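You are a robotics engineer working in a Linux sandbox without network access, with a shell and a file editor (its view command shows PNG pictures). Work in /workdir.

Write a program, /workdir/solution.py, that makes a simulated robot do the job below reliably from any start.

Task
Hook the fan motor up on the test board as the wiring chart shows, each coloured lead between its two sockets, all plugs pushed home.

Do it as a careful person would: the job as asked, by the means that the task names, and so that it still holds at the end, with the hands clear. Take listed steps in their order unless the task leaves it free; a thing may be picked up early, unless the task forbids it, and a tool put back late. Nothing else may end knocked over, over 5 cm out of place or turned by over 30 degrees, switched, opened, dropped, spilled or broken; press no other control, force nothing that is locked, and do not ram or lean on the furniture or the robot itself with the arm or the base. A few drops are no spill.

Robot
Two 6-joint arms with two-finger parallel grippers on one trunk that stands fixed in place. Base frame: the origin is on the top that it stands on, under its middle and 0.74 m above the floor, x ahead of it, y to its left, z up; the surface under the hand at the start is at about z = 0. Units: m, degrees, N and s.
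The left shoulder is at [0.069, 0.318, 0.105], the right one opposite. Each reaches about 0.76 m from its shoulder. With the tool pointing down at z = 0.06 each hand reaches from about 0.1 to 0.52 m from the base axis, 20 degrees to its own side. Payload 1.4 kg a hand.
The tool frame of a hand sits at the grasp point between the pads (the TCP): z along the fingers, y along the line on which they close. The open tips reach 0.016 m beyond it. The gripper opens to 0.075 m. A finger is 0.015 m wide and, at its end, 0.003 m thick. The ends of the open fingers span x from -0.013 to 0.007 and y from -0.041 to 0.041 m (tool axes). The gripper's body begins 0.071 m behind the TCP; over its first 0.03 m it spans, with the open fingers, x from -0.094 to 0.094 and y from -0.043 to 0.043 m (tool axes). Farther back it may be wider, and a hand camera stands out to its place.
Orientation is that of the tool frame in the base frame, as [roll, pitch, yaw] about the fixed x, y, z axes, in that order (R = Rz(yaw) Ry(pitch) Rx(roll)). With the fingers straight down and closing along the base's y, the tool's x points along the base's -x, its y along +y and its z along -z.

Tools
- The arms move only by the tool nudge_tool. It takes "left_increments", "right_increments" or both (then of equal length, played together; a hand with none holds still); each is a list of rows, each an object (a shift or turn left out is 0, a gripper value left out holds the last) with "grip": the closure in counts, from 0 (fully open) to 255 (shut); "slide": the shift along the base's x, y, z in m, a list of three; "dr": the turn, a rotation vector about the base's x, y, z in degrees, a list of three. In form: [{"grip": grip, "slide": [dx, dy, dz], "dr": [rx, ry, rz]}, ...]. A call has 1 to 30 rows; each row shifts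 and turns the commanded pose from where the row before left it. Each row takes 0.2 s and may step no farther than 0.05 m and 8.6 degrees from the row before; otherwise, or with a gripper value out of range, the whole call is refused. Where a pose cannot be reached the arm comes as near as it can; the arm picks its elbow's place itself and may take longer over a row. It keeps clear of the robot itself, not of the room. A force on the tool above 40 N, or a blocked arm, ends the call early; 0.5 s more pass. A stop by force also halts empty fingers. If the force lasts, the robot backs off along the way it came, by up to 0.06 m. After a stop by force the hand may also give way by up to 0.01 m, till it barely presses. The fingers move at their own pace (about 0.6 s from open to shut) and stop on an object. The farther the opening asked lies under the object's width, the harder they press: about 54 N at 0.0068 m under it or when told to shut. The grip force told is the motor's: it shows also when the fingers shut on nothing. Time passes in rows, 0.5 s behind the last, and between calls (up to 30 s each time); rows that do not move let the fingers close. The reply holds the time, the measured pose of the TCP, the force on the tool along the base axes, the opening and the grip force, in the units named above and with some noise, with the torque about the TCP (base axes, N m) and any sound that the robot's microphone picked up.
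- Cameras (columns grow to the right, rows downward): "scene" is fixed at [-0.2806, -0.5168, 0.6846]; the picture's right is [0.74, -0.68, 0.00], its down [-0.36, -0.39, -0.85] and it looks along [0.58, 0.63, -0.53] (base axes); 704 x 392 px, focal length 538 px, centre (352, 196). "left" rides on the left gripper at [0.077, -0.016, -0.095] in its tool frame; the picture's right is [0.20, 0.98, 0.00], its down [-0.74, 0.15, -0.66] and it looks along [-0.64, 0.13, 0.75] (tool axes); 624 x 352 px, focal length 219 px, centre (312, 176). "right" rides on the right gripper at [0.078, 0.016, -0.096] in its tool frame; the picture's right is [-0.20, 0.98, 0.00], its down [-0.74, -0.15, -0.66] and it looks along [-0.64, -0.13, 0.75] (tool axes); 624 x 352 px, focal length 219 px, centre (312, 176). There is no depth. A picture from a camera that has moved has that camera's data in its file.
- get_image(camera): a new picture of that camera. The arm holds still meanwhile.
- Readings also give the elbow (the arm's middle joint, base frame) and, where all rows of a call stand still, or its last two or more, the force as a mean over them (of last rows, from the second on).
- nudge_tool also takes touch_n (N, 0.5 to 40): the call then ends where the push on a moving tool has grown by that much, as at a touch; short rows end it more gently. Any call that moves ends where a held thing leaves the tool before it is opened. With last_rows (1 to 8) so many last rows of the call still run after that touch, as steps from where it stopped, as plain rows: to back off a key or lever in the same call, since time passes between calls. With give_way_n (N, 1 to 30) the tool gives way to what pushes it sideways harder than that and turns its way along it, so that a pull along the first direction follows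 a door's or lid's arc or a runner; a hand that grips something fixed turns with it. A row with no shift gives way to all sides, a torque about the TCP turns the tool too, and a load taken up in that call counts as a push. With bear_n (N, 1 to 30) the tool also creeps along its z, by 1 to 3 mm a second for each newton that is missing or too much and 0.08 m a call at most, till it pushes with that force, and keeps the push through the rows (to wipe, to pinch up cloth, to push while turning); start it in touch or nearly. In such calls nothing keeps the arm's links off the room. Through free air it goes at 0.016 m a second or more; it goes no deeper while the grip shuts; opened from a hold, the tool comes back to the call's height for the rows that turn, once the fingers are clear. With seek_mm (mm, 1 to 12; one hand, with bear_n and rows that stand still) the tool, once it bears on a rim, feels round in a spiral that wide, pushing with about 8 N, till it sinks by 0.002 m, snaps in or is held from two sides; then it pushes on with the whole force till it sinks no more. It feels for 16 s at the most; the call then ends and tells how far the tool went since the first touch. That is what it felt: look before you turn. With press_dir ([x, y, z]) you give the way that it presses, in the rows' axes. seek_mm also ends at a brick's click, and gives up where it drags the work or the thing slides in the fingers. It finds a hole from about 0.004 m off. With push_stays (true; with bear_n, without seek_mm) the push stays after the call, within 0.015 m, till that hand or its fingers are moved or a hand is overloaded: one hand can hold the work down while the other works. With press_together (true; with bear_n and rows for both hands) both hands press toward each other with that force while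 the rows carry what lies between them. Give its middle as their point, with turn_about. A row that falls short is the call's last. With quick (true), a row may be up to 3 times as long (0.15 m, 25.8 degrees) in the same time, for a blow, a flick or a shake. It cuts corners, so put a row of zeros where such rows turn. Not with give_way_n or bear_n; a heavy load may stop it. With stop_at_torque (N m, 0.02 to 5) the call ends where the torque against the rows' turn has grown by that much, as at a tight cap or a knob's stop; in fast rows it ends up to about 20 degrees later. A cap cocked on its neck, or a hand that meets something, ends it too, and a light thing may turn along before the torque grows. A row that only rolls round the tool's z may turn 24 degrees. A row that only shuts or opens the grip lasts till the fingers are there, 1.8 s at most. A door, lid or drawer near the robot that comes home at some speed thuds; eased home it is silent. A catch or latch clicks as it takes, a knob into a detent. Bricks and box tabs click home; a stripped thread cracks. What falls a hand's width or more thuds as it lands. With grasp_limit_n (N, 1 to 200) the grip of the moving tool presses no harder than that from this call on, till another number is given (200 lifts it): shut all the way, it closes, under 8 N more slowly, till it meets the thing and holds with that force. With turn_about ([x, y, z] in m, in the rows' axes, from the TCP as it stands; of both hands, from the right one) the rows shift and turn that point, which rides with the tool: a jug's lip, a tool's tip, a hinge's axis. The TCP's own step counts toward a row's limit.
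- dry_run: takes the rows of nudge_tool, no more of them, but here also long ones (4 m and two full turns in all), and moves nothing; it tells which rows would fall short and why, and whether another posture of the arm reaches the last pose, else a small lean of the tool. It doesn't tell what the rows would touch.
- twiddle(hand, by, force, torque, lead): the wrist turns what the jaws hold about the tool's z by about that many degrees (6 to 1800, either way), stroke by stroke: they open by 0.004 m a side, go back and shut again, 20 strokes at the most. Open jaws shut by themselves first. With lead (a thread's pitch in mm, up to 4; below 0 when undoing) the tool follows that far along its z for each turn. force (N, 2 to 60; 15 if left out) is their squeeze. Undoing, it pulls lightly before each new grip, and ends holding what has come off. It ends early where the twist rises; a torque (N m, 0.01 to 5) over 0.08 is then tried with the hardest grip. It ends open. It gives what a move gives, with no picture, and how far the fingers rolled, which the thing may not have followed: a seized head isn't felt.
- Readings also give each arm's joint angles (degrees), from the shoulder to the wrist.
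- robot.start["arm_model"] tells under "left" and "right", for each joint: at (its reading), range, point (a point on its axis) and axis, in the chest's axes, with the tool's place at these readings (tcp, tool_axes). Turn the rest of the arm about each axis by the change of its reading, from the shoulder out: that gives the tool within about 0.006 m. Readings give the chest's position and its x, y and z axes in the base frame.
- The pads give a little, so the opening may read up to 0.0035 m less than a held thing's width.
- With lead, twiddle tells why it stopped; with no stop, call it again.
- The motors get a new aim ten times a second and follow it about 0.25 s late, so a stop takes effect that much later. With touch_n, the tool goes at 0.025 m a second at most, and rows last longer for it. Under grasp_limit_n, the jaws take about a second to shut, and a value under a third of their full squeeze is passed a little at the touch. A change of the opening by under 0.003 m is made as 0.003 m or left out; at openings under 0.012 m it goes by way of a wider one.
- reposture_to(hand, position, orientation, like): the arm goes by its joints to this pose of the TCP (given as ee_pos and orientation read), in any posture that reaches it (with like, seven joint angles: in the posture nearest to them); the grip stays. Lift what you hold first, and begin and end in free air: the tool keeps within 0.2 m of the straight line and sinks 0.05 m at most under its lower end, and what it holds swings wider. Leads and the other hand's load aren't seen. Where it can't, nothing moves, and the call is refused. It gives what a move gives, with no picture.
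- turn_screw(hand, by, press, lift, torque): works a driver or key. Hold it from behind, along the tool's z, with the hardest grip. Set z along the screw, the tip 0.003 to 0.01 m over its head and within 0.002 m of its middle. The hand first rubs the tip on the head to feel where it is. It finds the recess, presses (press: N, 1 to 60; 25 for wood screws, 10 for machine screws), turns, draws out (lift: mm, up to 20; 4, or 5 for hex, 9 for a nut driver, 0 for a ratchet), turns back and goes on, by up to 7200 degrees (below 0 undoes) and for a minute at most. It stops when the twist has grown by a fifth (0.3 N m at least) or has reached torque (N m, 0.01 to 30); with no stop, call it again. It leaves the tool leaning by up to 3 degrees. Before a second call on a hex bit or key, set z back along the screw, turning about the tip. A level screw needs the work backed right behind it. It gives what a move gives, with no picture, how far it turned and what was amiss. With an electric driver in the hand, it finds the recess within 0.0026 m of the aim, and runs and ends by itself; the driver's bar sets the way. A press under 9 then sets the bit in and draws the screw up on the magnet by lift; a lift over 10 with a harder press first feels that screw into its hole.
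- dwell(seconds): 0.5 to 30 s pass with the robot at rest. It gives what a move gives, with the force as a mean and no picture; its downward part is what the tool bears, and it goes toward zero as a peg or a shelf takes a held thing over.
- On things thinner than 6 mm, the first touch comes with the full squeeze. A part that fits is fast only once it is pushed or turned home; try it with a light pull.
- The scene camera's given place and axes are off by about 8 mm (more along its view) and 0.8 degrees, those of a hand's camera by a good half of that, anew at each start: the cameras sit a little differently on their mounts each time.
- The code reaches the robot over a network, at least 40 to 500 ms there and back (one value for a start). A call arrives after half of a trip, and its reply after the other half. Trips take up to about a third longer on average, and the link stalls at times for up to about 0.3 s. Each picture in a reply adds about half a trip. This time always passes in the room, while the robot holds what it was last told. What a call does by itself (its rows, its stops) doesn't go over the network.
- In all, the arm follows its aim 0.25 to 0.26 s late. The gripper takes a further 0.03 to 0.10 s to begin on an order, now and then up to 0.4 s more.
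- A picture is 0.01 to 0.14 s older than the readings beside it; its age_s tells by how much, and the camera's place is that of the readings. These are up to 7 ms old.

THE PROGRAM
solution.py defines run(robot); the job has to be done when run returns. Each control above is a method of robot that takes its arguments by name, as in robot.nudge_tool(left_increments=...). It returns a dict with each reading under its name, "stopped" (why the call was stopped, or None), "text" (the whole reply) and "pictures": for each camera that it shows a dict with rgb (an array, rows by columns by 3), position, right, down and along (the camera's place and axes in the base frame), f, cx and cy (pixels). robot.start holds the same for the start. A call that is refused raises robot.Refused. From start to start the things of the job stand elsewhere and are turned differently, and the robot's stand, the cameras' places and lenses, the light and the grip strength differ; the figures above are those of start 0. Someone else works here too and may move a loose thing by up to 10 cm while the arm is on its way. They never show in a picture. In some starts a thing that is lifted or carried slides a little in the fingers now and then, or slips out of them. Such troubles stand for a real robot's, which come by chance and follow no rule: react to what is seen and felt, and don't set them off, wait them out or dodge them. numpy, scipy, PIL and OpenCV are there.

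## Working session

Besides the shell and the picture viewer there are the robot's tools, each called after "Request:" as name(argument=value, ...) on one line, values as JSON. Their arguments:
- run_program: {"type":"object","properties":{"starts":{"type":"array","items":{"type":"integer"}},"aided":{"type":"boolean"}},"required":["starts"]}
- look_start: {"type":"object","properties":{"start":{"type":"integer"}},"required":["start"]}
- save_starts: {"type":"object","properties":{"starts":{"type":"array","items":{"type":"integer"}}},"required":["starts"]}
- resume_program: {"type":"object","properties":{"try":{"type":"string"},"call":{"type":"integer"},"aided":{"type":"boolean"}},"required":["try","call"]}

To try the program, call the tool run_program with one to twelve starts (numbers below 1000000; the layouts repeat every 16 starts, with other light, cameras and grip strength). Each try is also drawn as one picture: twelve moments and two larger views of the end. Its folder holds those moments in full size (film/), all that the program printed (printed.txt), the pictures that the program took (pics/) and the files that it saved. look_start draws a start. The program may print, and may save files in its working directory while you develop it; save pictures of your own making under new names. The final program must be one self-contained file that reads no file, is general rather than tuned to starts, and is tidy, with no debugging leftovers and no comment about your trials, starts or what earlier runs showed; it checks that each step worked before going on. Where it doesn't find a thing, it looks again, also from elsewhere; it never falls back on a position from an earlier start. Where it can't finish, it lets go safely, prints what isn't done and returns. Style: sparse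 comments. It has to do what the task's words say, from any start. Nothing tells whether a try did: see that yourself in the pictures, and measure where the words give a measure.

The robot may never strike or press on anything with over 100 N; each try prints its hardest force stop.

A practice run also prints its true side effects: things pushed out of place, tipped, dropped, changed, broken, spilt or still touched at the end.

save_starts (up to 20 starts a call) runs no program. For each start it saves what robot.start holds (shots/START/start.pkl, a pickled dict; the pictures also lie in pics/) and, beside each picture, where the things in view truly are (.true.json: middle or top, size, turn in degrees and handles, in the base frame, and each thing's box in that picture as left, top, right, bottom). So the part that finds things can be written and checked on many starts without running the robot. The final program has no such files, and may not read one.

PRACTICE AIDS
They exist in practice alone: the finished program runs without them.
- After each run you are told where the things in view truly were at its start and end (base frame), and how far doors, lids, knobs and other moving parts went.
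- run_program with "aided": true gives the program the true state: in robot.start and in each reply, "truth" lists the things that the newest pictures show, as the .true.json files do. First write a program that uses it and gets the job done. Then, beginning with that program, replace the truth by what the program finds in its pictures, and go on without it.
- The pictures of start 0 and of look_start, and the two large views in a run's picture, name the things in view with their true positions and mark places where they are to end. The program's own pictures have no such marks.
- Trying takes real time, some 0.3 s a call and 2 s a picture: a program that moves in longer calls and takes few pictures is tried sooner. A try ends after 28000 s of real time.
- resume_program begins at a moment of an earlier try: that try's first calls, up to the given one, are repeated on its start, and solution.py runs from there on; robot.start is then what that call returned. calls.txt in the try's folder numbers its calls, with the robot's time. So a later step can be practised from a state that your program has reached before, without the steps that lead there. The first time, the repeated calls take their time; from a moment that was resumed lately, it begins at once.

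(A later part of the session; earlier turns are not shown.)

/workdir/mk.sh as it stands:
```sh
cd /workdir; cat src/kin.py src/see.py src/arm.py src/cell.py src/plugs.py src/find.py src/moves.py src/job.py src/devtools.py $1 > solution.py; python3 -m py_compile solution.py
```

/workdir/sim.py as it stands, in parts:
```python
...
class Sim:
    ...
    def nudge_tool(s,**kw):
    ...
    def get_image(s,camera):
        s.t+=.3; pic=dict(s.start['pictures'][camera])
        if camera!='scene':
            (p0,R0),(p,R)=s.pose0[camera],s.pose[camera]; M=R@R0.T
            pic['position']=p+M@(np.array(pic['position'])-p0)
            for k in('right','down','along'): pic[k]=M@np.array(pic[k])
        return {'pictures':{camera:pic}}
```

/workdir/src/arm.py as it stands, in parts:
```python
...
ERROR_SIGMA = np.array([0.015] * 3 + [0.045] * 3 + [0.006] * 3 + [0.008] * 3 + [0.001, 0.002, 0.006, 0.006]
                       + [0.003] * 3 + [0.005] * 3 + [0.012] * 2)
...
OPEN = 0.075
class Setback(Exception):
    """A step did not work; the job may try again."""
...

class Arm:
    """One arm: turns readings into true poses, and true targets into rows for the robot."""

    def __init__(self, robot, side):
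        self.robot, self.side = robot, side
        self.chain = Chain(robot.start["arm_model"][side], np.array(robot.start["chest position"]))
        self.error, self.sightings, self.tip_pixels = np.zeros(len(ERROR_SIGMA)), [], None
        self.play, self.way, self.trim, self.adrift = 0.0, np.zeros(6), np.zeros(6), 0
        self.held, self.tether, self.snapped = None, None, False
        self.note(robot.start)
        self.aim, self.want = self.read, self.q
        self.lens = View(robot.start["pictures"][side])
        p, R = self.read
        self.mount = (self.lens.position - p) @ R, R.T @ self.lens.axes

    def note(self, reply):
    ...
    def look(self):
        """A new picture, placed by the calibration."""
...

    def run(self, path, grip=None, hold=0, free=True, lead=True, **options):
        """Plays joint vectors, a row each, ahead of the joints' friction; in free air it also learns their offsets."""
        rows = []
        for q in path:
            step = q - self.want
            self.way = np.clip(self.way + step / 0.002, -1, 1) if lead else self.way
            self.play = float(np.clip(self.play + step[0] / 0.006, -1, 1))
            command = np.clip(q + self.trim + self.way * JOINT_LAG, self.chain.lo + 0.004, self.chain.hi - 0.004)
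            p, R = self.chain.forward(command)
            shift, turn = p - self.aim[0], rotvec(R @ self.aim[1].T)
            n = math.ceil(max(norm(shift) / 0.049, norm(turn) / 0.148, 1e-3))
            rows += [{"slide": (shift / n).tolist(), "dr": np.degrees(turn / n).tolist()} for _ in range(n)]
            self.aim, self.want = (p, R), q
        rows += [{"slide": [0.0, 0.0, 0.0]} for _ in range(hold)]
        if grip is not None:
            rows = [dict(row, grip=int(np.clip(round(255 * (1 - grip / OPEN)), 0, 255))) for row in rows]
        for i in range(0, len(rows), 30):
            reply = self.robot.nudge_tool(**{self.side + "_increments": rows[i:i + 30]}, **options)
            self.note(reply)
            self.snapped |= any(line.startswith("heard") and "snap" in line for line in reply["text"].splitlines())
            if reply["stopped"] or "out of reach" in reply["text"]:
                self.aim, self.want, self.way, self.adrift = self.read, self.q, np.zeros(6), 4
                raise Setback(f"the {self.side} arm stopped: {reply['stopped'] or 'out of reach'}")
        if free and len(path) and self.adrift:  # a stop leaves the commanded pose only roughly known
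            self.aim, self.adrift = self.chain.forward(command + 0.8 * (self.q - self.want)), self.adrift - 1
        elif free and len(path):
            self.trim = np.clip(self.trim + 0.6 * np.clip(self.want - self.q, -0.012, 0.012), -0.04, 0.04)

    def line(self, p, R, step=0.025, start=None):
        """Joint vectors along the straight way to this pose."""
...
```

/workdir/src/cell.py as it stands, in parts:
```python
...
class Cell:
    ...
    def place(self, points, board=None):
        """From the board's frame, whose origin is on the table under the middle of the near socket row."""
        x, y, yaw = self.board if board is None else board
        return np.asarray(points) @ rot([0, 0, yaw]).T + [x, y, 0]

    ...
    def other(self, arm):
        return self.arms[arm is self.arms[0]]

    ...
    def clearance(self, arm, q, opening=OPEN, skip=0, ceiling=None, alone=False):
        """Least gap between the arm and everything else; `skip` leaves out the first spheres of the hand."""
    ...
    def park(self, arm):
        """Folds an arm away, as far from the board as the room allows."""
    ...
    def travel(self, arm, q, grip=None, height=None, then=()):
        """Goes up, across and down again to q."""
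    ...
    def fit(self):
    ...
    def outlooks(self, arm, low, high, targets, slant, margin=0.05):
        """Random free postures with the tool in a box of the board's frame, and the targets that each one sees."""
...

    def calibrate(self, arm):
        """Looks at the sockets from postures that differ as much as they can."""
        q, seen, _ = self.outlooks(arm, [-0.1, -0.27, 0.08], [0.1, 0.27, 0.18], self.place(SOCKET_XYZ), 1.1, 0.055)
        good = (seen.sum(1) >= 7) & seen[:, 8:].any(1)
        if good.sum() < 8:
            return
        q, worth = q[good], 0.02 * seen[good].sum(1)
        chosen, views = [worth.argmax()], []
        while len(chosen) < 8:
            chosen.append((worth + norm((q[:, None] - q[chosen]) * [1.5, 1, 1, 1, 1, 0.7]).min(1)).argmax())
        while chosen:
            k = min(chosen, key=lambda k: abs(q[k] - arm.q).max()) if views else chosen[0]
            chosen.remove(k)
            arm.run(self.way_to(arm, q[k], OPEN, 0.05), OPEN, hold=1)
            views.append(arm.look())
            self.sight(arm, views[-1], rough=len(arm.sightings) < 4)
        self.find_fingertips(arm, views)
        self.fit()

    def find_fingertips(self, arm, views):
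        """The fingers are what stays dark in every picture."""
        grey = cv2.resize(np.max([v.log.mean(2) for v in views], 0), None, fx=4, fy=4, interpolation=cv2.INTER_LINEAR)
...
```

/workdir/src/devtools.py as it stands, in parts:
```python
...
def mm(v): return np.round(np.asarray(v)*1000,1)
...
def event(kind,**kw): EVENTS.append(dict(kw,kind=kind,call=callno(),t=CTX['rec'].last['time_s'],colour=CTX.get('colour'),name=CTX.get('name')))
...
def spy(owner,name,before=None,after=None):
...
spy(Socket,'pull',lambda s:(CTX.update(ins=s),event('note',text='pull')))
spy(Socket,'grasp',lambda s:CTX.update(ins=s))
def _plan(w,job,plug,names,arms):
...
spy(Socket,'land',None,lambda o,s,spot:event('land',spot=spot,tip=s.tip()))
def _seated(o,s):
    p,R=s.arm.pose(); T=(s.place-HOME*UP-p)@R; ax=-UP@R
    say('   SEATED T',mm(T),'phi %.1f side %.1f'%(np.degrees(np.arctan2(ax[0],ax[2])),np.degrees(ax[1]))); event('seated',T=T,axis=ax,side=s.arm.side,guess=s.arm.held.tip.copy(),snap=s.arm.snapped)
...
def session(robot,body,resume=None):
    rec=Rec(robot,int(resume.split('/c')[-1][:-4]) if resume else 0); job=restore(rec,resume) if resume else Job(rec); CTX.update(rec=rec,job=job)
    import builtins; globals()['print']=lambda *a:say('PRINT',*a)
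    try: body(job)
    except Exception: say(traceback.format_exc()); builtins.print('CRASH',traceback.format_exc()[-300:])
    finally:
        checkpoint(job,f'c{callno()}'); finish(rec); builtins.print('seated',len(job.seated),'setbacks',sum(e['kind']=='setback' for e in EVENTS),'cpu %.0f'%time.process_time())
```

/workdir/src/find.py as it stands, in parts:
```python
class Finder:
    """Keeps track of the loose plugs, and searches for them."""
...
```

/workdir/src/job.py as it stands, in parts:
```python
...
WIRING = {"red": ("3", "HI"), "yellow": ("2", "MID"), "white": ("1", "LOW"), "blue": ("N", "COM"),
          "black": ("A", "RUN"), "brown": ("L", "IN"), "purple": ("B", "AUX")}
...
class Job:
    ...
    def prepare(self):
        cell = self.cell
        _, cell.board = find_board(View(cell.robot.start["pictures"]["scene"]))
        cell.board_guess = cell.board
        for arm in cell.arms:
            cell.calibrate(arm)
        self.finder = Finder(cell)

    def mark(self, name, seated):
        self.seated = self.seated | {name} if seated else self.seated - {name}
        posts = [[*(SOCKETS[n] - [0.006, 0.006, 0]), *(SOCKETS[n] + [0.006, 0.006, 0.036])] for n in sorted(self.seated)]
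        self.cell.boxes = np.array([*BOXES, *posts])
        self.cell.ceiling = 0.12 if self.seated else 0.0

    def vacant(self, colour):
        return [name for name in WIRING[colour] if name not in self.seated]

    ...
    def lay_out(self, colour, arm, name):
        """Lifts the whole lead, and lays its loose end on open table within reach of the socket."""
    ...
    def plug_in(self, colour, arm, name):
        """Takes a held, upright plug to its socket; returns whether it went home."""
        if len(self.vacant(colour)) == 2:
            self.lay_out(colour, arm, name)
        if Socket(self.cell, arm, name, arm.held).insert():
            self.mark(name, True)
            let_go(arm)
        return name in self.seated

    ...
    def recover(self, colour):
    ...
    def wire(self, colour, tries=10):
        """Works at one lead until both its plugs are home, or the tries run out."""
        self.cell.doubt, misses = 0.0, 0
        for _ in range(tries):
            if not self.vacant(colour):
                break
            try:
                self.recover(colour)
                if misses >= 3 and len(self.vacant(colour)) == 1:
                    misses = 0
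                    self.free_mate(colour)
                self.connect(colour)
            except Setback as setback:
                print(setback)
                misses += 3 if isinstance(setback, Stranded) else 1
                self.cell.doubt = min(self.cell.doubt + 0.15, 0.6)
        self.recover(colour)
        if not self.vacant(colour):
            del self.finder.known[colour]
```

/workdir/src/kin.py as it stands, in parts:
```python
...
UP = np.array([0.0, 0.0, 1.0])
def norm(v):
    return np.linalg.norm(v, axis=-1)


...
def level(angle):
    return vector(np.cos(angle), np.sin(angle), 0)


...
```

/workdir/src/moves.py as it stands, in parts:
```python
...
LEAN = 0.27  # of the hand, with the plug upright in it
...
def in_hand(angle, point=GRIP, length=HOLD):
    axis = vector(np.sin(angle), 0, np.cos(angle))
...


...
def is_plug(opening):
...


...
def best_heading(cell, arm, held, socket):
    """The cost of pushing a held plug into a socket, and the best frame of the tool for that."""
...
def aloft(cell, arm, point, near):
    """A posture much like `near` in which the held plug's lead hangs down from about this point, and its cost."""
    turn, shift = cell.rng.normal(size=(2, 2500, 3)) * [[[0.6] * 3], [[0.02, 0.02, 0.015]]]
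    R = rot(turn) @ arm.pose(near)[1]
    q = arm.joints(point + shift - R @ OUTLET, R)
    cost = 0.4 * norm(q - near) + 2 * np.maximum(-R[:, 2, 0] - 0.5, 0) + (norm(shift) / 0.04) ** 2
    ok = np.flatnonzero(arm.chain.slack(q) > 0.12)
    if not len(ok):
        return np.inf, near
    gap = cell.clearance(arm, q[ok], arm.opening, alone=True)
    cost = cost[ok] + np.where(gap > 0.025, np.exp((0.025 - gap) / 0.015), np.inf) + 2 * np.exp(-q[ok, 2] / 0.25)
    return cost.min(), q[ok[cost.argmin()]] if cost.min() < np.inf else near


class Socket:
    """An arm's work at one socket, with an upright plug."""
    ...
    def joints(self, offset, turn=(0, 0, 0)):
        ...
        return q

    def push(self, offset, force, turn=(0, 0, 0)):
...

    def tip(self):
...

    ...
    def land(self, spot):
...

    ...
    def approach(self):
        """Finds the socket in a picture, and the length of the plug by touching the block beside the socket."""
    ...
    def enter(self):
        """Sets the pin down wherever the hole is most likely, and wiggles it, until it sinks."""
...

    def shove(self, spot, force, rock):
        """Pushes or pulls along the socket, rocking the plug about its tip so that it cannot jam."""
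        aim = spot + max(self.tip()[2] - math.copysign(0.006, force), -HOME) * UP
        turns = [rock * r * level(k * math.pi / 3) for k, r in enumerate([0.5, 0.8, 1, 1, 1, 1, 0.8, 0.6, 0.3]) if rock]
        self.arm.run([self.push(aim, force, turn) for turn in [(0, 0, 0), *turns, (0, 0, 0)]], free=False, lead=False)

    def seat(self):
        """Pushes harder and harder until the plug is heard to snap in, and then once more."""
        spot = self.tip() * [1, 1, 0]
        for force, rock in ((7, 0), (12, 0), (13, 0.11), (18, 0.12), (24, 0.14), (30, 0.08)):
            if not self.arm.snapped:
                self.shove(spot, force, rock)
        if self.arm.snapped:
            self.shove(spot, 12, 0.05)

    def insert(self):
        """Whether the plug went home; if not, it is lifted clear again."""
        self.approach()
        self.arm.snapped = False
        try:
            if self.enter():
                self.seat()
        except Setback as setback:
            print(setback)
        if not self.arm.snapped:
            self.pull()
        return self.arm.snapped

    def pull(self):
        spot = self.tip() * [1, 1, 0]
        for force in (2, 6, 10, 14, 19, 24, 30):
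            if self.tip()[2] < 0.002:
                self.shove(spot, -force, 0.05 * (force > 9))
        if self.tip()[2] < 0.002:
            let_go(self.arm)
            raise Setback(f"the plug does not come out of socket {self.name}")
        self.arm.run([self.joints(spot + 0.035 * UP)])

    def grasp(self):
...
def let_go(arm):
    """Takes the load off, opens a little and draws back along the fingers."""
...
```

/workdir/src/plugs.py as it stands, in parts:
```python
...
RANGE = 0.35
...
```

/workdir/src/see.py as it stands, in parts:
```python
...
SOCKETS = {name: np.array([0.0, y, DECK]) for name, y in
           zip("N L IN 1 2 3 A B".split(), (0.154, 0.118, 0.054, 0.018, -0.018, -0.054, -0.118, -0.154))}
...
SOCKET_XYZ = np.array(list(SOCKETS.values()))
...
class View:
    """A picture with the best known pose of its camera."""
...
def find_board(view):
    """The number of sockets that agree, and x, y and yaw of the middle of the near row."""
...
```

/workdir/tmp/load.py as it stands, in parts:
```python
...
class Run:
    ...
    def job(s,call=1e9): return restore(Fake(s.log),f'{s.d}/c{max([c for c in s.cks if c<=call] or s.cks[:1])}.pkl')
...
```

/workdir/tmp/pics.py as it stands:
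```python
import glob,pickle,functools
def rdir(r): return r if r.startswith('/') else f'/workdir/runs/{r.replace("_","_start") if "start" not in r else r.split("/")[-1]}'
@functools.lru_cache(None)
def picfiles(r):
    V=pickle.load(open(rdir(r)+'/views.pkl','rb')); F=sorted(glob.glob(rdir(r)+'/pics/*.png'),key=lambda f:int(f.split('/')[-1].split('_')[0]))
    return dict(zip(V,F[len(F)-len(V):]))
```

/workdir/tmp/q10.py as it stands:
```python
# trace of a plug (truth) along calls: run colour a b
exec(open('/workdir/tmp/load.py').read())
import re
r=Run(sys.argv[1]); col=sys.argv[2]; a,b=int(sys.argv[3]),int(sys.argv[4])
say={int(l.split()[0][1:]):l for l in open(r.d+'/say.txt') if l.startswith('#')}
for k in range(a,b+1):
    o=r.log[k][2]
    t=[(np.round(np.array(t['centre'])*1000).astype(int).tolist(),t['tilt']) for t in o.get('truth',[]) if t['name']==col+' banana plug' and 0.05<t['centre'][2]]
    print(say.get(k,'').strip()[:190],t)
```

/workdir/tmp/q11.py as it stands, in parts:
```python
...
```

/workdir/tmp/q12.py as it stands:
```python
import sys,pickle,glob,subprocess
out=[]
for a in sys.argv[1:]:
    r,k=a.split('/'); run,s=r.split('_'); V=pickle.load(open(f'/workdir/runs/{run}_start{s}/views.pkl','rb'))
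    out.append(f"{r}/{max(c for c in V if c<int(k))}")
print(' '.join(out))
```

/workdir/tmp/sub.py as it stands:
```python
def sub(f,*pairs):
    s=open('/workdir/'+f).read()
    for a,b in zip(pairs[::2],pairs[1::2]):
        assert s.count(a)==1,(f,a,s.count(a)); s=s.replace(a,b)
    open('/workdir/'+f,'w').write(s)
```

View /workdir/tmp/a.png

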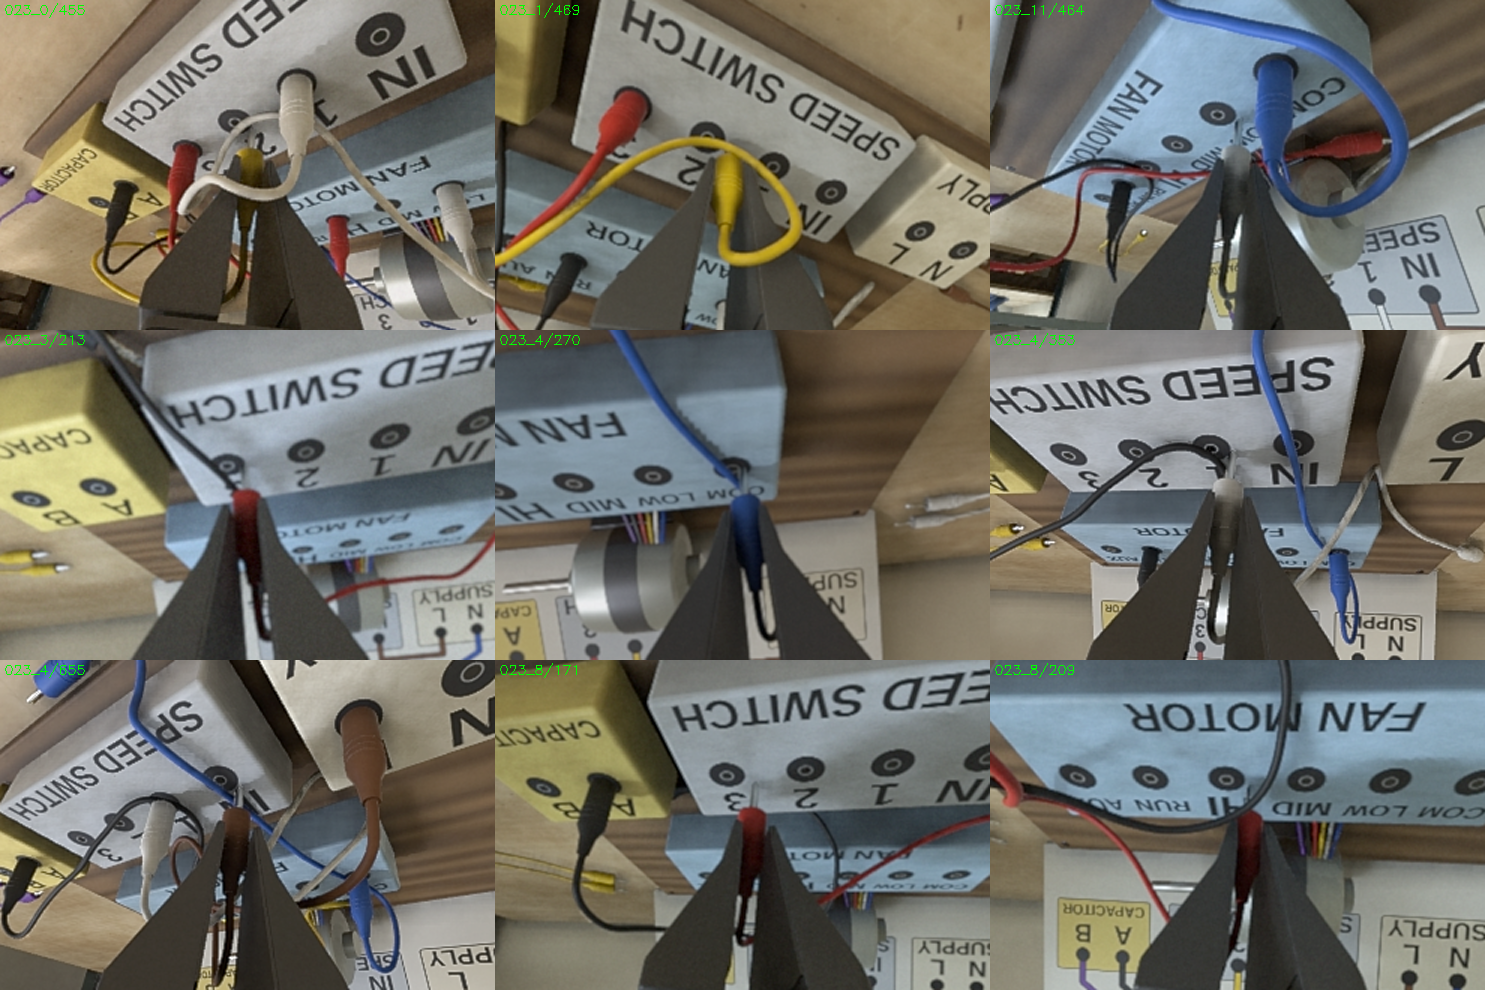

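```bash
cd /workdir
cat src/kin.py | head -60; ls shots | wc -l; ls shots | head -50 | tr '\n' ' '; cat dev.py; cat tmp/k1.py; cat sim.py
```

```text
import math
import numpy as np
import cv2
from scipy.optimize import least_squares
from scipy.spatial.transform import Rotation

UP = np.array([0.0, 0.0, 1.0])


def norm(v):
    return np.linalg.norm(v, axis=-1)


def unit(v):
    return v / (norm(v)[..., None] + 1e-12)


def vector(*parts):
    return np.stack(np.broadcast_arrays(*parts), -1).astype(float)


def level(angle):
    return vector(np.cos(angle), np.sin(angle), 0)


def bearing(v):
    return np.arctan2(v[..., 1], v[..., 0])


def wrap(a):
    return (a + math.pi) % (2 * math.pi) - math.pi


def rot(vec):
    return Rotation.from_rotvec(vec).as_matrix()


def rotvec(R):
    return Rotation.from_matrix(R).as_rotvec()


def tool_axes(heading, lean, tilt=0.0):
    """Tool frame whose camera looks toward `heading`; a lean lowers the camera, a tilt lowers one finger."""
    return Rotation.from_euler("ZXY", vector(heading, tilt, -lean)).as_matrix() * [-1, 1, -1]


class Chain:
    """Kinematics of one arm, from the robot's own arm model. Poses and joint vectors may come in stacks."""

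    def __init__(self, model, chest):
        self.used = [i for i, axis in enumerate(model["axis"]) if np.linalg.norm(axis) > 0.5]
        self.axis = unit(np.array(model["axis"])[self.used])
        self.point = np.array([model["point"][i] for i in self.used]) + chest
        self.at = np.radians([model["at"][i] for i in self.used])
        self.lo, self.hi = np.radians([model["range"][i] for i in self.used]).T
        self.tcp = np.array(model["tcp"]) + chest
        self.axes = Rotation.from_matrix(np.array(model["tool_axes"]).T).as_matrix()
        self.base = self.point[0] * [1, 1, 0]
        z = self.axes[:, 2]
        along = np.linalg.lstsq(np.c_[z, -self.axis[4]], self.point[4] - self.point[5], rcond=None)[0][0]
16
0 1 10 11 12 13 14 15 2 3 4 5 6 7 8 9 import pickle, json, glob, os, sys
exec(open('/workdir/src/kin.py').read())
np.set_printoptions(precision=4,suppress=True,linewidth=160)
def loadpic(f):
    f=f[:-4] if f.endswith('.png') else f
    d=json.load(open(f+'.json')); d={k:(np.array(v) if isinstance(v,list) else v) for k,v in d.items()}
    d['rgb']=cv2.imread(f+'.png')[...,::-1].copy(); return d
def proj(p,X):
    d=np.asarray(X)-p['position']; z=d@p['along']
    return np.stack([p['cx']+p['f']*(d@p['right'])/z,p['cy']+p['f']*(d@p['down'])/z],-1)
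def rect(p,z,x0,x1,y0,y1,res):
    xs=np.arange(x1,x0,-res); ys=np.arange(y1,y0,-res)
    X=np.stack(np.broadcast_arrays(xs[:,None],ys[None,:],z),-1)
    uv=(proj(p,X)-0.5).astype(np.float32)
    uv[(X-p['position'])@p['along']<0.01]=-10
    return cv2.remap(p['rgb'],uv[...,0],uv[...,1],cv2.INTER_CUBIC)
def save(f,im): cv2.imwrite(f,np.ascontiguousarray(im[...,::-1]))
def grid(ims,cols):
    ims=list(ims)
    while len(ims)%cols: ims.append(ims[0]*0)
    return np.vstack([np.hstack(ims[i:i+cols]) for i in range(0,len(ims),cols)])
def loadsrc(*names):
    for n in names: exec(open(f'/workdir/src/{n}.py').read(),globals())
class Fake:
    Refused=Exception
    def __init__(s,log): s.start=log[0][2]; s.log=log
def viewof(arm,pic):
    arm.robot=type('R',(),{'get_image':lambda s,camera:{'pictures':{camera:pic}}})()
    return arm.look()
exec(open('/workdir/tmp/load.py').read()); exec(open('/workdir/sim.py').read())
import time
for s in map(int,sys.argv[1:]):
    sim=Sim(s); job=Job(sim); cell=job.cell; cell.board=find_board(View(sim.start['pictures']['scene']))[1]; job.finder=Finder(cell); out=[]; t0=time.time()
    for a in cell.arms: cell.park(a)
    for c,(name,n2) in WIRING.items():
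        cs=[best_heading(cell,a,in_hand(LEAN),cell.place(SOCKETS[name]))[0] for a in cell.arms]; arm=cell.arms[np.argmin(cs)]
        cell.park(cell.other(arm)); arm.held=in_hand(LEAN); arm.opening=.012; sim.op[arm.side]=.012
        side=1 if c in('red','white','black','brown') else -1
        job.hints[c]=[cell.place([.05,.25*side,0])]
        try:
            cost,wall=best_wall(cell,arm,in_hand(1.2),[job.hints[c][0]]); cell.travel(arm,pivot_path(cell,arm,in_hand(1.2),wall)[0]); n=sim.n; t=sim.t; sim.trace=[]
            job.lay_out(c,arm,name); spot=job.hints[c][0]; tr=np.array([p+R@OUTLET for k,p,R in sim.trace if k==arm.side]); top=tr[tr[:,2]>.36]
            ax=unit((spot-cell.place(SOCKETS[name]))*[1,1,0]); arm.held=None; w=job.plan(Plug(spot+HOLD*ax,ax),[n2],cell.arms)
            out.append(f"{name}{arm.side[0]}{np.round(cell.local(spot)[:2]*100).astype(int)} n{sim.n-n} {sim.t-t:.0f}s miss{norm((top-spot-.04*ax)[:,:2]).min()*100 if len(top) else -1:.0f} c{w[0]:.1f}"+(f"/{np.degrees(w[3]):.0f}" if len(w)>1 else ''))
        except Setback as e: out.append(name+' '+str(e))
        arm.held=None
    print(s,cell.board[:2].round(2),' | '.join(out),f'cpu {time.time()-t0:.0f}',flush=True)
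# kinematic stand-in for the robot (dev only)
import copy
class Sim:
    Refused=type('Refused',(Exception,),{})
    def __init__(s,start):
        s.start=pickle.load(open(f'/workdir/shots/{start}/start.pkl','rb')); s.t=0; s.n=0
        s.pose={k:(np.array(s.start[k+'_ee_pos']),Rotation.from_euler('xyz',s.start[k+'_orientation'],degrees=True).as_matrix()) for k in('left','right')}
        s.pose0=dict(s.pose); s.op={'left':.075,'right':.075}; s.trace=[]
    def nudge_tool(s,**kw):
        for k in s.pose:
            rows=kw.get(k+'_increments',[]); assert len(rows)<=30
            for r in rows:
                p,R=s.pose[k]; assert np.linalg.norm(r.get('slide',[0]))<=.05 and np.linalg.norm(r.get('dr',[0]))<=8.6
                s.pose[k]=p+r.get('slide',0),rot(np.radians(r.get('dr',[0,0,0])))@R; s.t+=.2; s.trace.append((k,*s.pose[k]))
                if 'grip' in r: s.op[k]=max(.012,.075*(1-r['grip']/255))
        s.t+=.8; s.n+=1; out={k:v for k,v in s.start.items() if k not in('pictures','arm_model')}; out['time_s']=round(s.t,1); out['text']=''; out['stopped']=None
        for k,(p,R) in s.pose.items(): out[k+'_ee_pos']=p; out[k+'_orientation']=Rotation.from_matrix(R).as_euler('xyz',degrees=True); out[k+'_opening']=s.op[k]
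        return out
    def get_image(s,camera):
        s.t+=.3; pic=dict(s.start['pictures'][camera])
        if camera!='scene':
            (p0,R0),(p,R)=s.pose0[camera],s.pose[camera]; M=R@R0.T
            pic['position']=p+M@(np.array(pic['position'])-p0)
            for k in('right','down','along'): pic[k]=M@np.array(pic[k])
        return {'pictures':{camera:pic}}
```

```bash
cd /workdir && cat > tmp/b1.py <<'EOF'
exec(open('/workdir/tmp/load.py').read())
for s in range(16):
    st=pickle.load(open(f'/workdir/shots/{s}/start.pkl','rb'))
    print(s,[(round(v,1),None if b is None else b.round(3).tolist()) for v,b in (find_board(View(st['pictures'][c])) for c in ('scene','left','right'))])
for d in sorted(glob.glob('/workdir/runs/02[34]*')):
    try: r=Run(d); j=r.job(0); print(d[-10:],[(len(a.sightings),sum(len(s[2]) for s in a.sightings),round(a.misfit,2),a.tip_pixels is not None) for a in j.cell.arms],mm(j.cell.board-j.cell.board_guess))
    except Exception as e: print(d,repr(e))
EOF
OMP_NUM_THREADS=1 python3 tmp/b1.py
```

```text
0 [(14.0, [0.302, 0.248, 0.0]), (2.0, [0.293, 0.264, 0.0]), (1.5, [0.271, -0.497, 0.0])]
1 [(13.9, [0.249, 0.172, 0.0]), (1.2, [0.269, -0.569, 0.0]), (1.0, [0.236, -0.505, 0.0])]
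2 [(13.8, [0.308, 0.227, 0.0]), (2.0, [0.279, 0.244, 0.0]), (2.0, [0.411, 0.588, 0.0])]
3 [(14.0, [0.3, -0.179, 0.0]), (1.7, [0.648, 0.424, 0.0]), (6.4, [0.305, -0.194, 0.0])]
4 [(14.0, [0.285, -0.079, 0.0]), (1.3, [0.387, 0.301, 0.0]), (2.5, [0.438, -0.103, 0.0])]
5 [(13.5, [0.244, 0.233, 0.0]), (2.0, [0.583, 0.293, 0.0]), (1.1, [0.378, -0.533, 0.0])]
6 [(14.0, [0.318, -0.195, 0.0]), (1.1, [0.411, -0.008, 0.0]), (3.1, [0.257, -0.197, 0.175])]
7 [(12.0, [0.308, -0.078, 0.0]), (1.7, [0.395, 0.101, 0.0]), (3.2, [0.427, -0.149, 0.0])]
8 [(14.0, [0.3, 0.022, 0.0]), (2.2, [0.425, 0.146, 0.0]), (1.7, [0.407, -0.528, 0.0])]
9 [(13.1, [0.219, 0.204, 0.0]), (2.3, [0.53, 0.351, 0.0]), (1.5, [0.258, -0.486, 0.0])]
10 [(14.0, [0.308, 0.028, 0.0]), (2.1, [0.396, 0.174, -0.07]), (1.0, [0.573, -0.163, 0.0])]
11 [(14.0, [0.303, 0.02, 0.0]), (2.5, [0.385, 0.287, 0.175]), (1.3, [0.6, -0.1, 0.0])]
12 [(13.3, [0.305, 0.227, 0.0]), (2.9, [0.293, 0.204, 0.0]), (1.6, [0.402, -0.51, -0.175])]
13 [(14.0, [0.288, 0.207, 0.0]), (1.9, [0.274, 0.428, -0.122]), (1.5, [0.268, -0.485, 0.0])]
14 [(11.0, [0.302, -0.052, 0.0]), (1.1, [0.383, 0.209, 0.0]), (3.5, [0.417, -0.156, 0.0])]
15 [(14.0, [0.277, 0.232, 0.0]), (1.5, [0.639, 0.243, 0.0]), (1.4, [0.269, -0.478, 0.0])]
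023_start0 [(8, 77, 0.12, True), (8, 81, 0.06, True)] [ -6.  -19.    3.7]
023_start1 [(8, 75, 0.15, True), (8, 81, 0.11, True)] [-10.4   3.8  -2. ]
23_start11 [(8, 77, 0.14, True), (8, 85, 0.08, True)] [-13.2   9.8  13.9]
023_start3 [(8, 82, 0.1, True), (8, 74, 0.1, True)] [ -7.7   2.2 -15. ]
023_start4 [(8, 82, 0.09, True), (8, 86, 0.15, True)] [  4.4  -1.3 -19.9]
023_start8 [(8, 79, 0.15, True), (8, 80, 0.14, True)] [-15.4   4.1  -3.8]
024_start0 [(8, 77, 0.14, True), (8, 90, 0.12, True)] [ -5.9 -19.8   3.4]
024_start1 [(8, 72, 0.12, True), (8, 79, 0.14, True)] [-10.4   3.4  -2.3]
24_start10 [(8, 82, 0.22, True), (8, 67, 0.11, True)] [ -2.   -5.7 -10.5]
024_start3 [(8, 83, 0.14, True), (8, 74, 0.12, True)] [ -6.9   2.  -14.8]
024_start4 [(8, 82, 0.07, True), (8, 85, 0.13, True)] [  4.9  -1.5 -19.2]
024_start8 [(8, 78, 0.15, True), (8, 79, 0.1, True)] [-15.8   3.7  -3.2]
```

```bash
cd /workdir && cat > tmp/e1.py <<'EOF'
import sys; sys.path.insert(0,'/workdir/tmp')
from sub import sub
sub('src/moves.py','''    gap = cell.clearance(arm, q[ok], arm.opening, alone=True)
    cost = cost[ok]''','''    gap = cell.clearance(arm, q[ok], arm.opening)
    cost = cost[ok]''',
'''    def seat(self):
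        """Pushes harder and harder until the plug is heard to snap in, and then once more."""
        spot = self.tip() * [1, 1, 0]
        for force, rock in ((7, 0), (12, 0), (13, 0.11), (18, 0.12), (24, 0.14), (30, 0.08)):
            if not self.arm.snapped:
                self.shove(spot, force, rock)
        if self.arm.snapped:
            self.shove(spot, 12, 0.05)

    def insert(self):
        """Whether the plug went home; if not, it is lifted clear again."""
        self.approach()
        self.arm.snapped = False
        try:
            if self.enter():
                self.seat()
        except Setback as setback:
            print(setback)
        if not self.arm.snapped:
            self.pull()
        return self.arm.snapped

    def pull(self):
        spot = self.tip() * [1, 1, 0]
        for force in (2, 6, 10, 14, 19, 24, 30):
            if self.tip()[2] < 0.002:
                self.shove(spot, -force, 0.05 * (force > 9))
        if self.tip()[2] < 0.002:
            let_go(self.arm)
            raise Setback(f"the plug does not come out of socket {self.name}")
        self.arm.run([self.joints(spot + 0.035 * UP)])
''','''    def seat(self, limit):
        """Pushes harder and harder until the plug is heard to snap in, and then once more."""
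        self.place = self.place + self.tip() * [1, 1, 0]
        for force, rock in ((7, 0), (12, 0), (12, 0.11), (17, 0.12), (23, 0.14), (30, 0.08)):
            if force <= limit and not self.arm.snapped:
                self.shove(force, rock)
        if self.arm.snapped:
            self.shove(12, 0.05)

    def sweep(self, width):
        """Pushes leads away from the socket, with the pin sliding round it on the block."""
        turn = self.cell.rng.choice([-1, 1]) * np.arange(14) * math.pi / 5 + self.cell.rng.choice([0, math.pi])
        spots = np.interp(np.arange(14), [0, 2], [0.25, 1])[:, None] * level(turn) * [0.025, width, 0]
        self.land(spots[0])
        self.arm.run([self.push(spot - 0.002 * UP, 1.5) for spot in spots[1:]], free=False)
        self.arm.run([self.joints(spots[-1] + 0.02 * UP), self.joints(0.02 * UP)], free=False)

    def insert(self):
        """Whether the plug went home; if not, it is lifted clear again. A lead under its collar can hold it up."""
        self.approach()
        self.arm.snapped = False
        for k, limit in enumerate((12, 12, 17, 30)):
            entered = False
            with attempt():
                if k:
                    self.sweep(0.011 + 0.002 * k)
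                entered = self.enter()
                if entered:
                    self.seat(limit)
            if self.arm.snapped:
                return True
            self.pull()
            if not entered or not is_plug(self.arm.opening):
                break
        return False

    def pull(self):
        for force in (2, 6, 10, 14, 19, 24, 30):
            if self.tip()[2] < -0.001:
                self.shove(-force, 0.05 * (force > 9))
        if self.tip()[2] < -0.001:
            let_go(self.arm)
            raise Setback(f"the plug does not come out of socket {self.name}")
        self.arm.run([self.joints(0.025 * UP)])
        self.arm.popped = False
''',
'''    def shove(self, spot, force, rock):''','''    def shove(self, force, rock):''',
'''aim = spot + max(self.tip()[2]''','''aim = max(self.tip()[2]''')
sub('src/kin.py','import math\n','import math\nfrom contextlib import contextmanager\n\n','from scipy.optimize import least_squares\n','')
sub('src/arm.py','''class Arm:''','''@contextmanager
def attempt():
    try:
        yield
    except Setback as setback:
        print(setback)


class Arm:''',
'''self.held, self.tether, self.snapped = None, None, False''','''self.held, self.tether, self.snapped, self.popped = None, None, False, False''',
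'''        rows = []
        for q in path:''','''        if not np.isfinite(path).all():
            raise Setback(f"the {self.side} arm cannot get there")
        rows = []
        for q in path:''',
'''            reply = self.robot.nudge_tool(**{self.side + "_increments": rows[i:i + 30]}, **options)
            self.note(reply)
            self.snapped |= any(line.startswith("heard") and "snap" in line for line in reply["text"].splitlines())
            if reply["stopped"] or "out of reach" in reply["text"]:
                self.aim, self.want, self.way, self.adrift = self.read, self.q, np.zeros(6), 4
                raise Setback(f"the {self.side} arm stopped: {reply['stopped'] or 'out of reach'}")
''','''            trouble = self.play_rows(rows[i:i + 30], options)
            if trouble:
                self.aim, self.want, self.way, self.adrift = self.read, self.q, np.zeros(6), 4
                raise Setback(f"the {self.side} arm stopped: {trouble}")
''',
'''    def run(self, path''','''    def play_rows(self, rows, options):
        """Makes one call, and returns what cut it short."""
        try:
            reply = self.robot.nudge_tool(**{self.side + "_increments": rows}, **options)
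        except self.robot.Refused as refusal:
            return f"refused, {refusal}"
        self.note(reply)
        heard = " ".join(line for line in reply["text"].splitlines() if line.startswith("heard"))
        self.snapped |= "snap" in heard
        self.popped |= "pop" in heard
        return reply["stopped"] or ("out of reach" if "out of reach" in reply["text"] else None)

    def run(self, path''')
sub('src/cell.py','''    def calibrate(self, arm):
        """Looks at the sockets from postures that differ as much as they can."""
        q, seen, _ = self.outlooks(arm, [-0.1, -0.27, 0.08], [0.1, 0.27, 0.18], self.place(SOCKET_XYZ), 1.1, 0.055)
        good = (seen.sum(1) >= 7) & seen[:, 8:].any(1)
        if good.sum() < 8:
            return
''','''    def locate_board(self):
        pictures = self.robot.start["pictures"]
        for _ in range(4):
            for name in ("scene", "left", "right"):
                votes, board = find_board(View(pictures[name]))
                if votes > 7:
                    self.board = self.board_guess = board
                    return
            for arm in self.arms:
                arm.run(sweep(arm.want, arm.want - [0, 0.15, 0, 0, 0, 0]))
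            pictures = {name: self.robot.get_image(camera=name)["pictures"][name] for name in pictures}
        raise Setback("the test board is not in sight")

    def calibrate(self, arm):
        """Looks at the sockets from postures that differ as much as they can."""
        arm.error, arm.sightings, arm.tip_pixels, arm.misfit = np.zeros(len(ERROR_SIGMA)), [], None, math.inf
        q, seen, _ = self.outlooks(arm, [-0.1, -0.27, 0.08], [0.1, 0.27, 0.18], self.place(SOCKET_XYZ), 1.1, 0.055)
        good = (seen.sum(1) >= 7) & seen[:, 8:].any(1)
        if good.sum() < 8:
            raise Setback(f"the {arm.side} hand has no good view of the board")
''',
'''        self.find_fingertips(arm, views)
        self.fit()
''','''        self.find_fingertips(arm, views)
        self.fit()
        if len(arm.sightings) < 5 or arm.misfit > 0.6:
            raise Setback(f"the {arm.side} camera's pictures do not agree")
''')
sub('src/arm.py','''        print(setback)


class Arm''','''        print(setback)


def persist(step, *args):
    """Does a step, and once or twice more if it does not work."""
    for _ in range(2):
        with attempt():
            return step(*args)
    return step(*args)


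class Arm''')
sub('src/job.py','''        _, cell.board = find_board(View(cell.robot.start["pictures"]["scene"]))
        cell.board_guess = cell.board
        for arm in cell.arms:
            cell.calibrate(arm)
''','''        cell.locate_board()
        for arm in cell.arms:
            persist(cell.calibrate, arm)
''',
'''        if len(self.vacant(colour)) == 2:
            self.lay_out(colour, arm, name)
        if Socket(self.cell, arm, name, arm.held).insert():''','''        socket = Socket(self.cell, arm, name, arm.held)
        if len(self.vacant(colour)) == 2:
            self.lay_out(colour, arm, name)
        if socket.insert():''',
'''        self.cell.doubt, misses = 0.0, 0
        for _ in range(tries):''','''        self.cell.doubt, misses = 0.0, 0
        self.finder.known.setdefault(colour, [])
        for _ in range(tries):''',
'''        self.recover(colour)
        if not self.vacant(colour):
            del self.finder.known[colour]
''','''        with attempt():
            persist(self.recover, colour)
        if not self.vacant(colour):
            del self.finder.known[colour]

    def review(self):
        """Looks at the sockets from several sides, and strikes off those that show as empty."""
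        cell = self.cell
        sockets, views = cell.place(SOCKET_XYZ), []
        for arm in cell.arms:
            cell.park(cell.other(arm))
            q, seen, distance = cell.outlooks(arm, [-0.2, -0.3, 0.1], [0.1, 0.3, 0.22], sockets, 1.05, 0.04)
            worth, weight = seen * np.clip((RANGE - distance) / 0.15, 0, 1), np.ones(len(sockets))
            for _ in range(2):
                k = (worth @ weight).argmax()
                weight, worth = weight * (1 - 0.8 * worth[k]), worth * np.minimum(norm(q - q[k]), 1)[:, None]
                cell.travel(arm, q[k], OPEN, then=[q[k]])
                views.append(arm.look())
''')
sub('src/devtools.py','''spy(Socket,'grasp',''','''spy(Socket,'sweep',lambda s,w:event('note',text='SWEEP'))
spy(Socket,'grasp',''',"def _seated(o,s):","def _seated(o,s,limit):")
EOF
python3 tmp/e1.py; grep -n least_squares src/*.py; cat > exp/j2.py <<'EOF'
def run(robot):
    def body(job):
        job.prepare()
        for colour in WIRING:
            job.wire(colour,8)
        with attempt(): job.review()
        for arm in job.cell.arms: job.cell.park(arm)
    session(robot,body)
EOF
sh mk.sh exp/j2.py; grep -n "def sweep\|[^.]sweep(" src/*.py | cut -c1-100
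```

```text
src/arm.py:168:def sweep(q0, q1):
src/cell.py:94:            path = np.array(sweep(a, b))
src/cell.py:119:        stops = [q0] + [q for a, b in zip(stops, stops[1:]) for q in sweep(a, b)]
src/cell.py:123:            path, i = path + sweep(stops[i], stops[j]), j
src/cell.py:138:        ahead = np.array(sweep(start, q))
src/cell.py:219:                arm.run(sweep(arm.want, arm.want - [0, 0.15, 0, 0, 0, 0]))
src/moves.py:254:    def sweep(self, width):
```

```bash
cd /workdir && sed -i 's/def sweep(self, width)/def clear(self, width)/; s/self.sweep(0.011/self.clear(0.011/' src/moves.py && sed -i "s/spy(Socket,'sweep'/spy(Socket,'clear'/" src/devtools.py && sh mk.sh exp/j2.py && cat > tmp/k2.py <<'EOF'
exec(open('/workdir/tmp/load.py').read()); exec(open('/workdir/sim.py').read())
for s in (0,3,8):
    sim=Sim(s); job=Job(sim); cell=job.cell; cell.locate_board(); job.finder=Finder(cell)
    for a in cell.arms: cell.park(a)
    name='2'; arm=cell.arms[np.argmin([best_heading(cell,a,in_hand(LEAN),cell.place(SOCKETS[name]))[0] for a in cell.arms])]
    arm.held=in_hand(LEAN); arm.opening=.012; sim.op[arm.side]=.012
    S=Socket(cell,arm,name,arm.held); t=sim.t; print(S.insert(),sim.t-t,sim.n); arm.held=None
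    for n in SOCKETS: job.mark(n,True)
    sim.trace=[]; t=sim.t; job.review(); print(sim.t-t, mm(min(p[2] for k,p,R in sim.trace[10:])))
EOF
OMP_NUM_THREADS=1 python3 tmp/k2.py
```

```text
False 99.10000000000048 50
18.800000000000153 180.0
False 99.7000000000005 50
27.59999999999995 176.4
False 91.50000000000043 47
27.600000000000264 177.1
```

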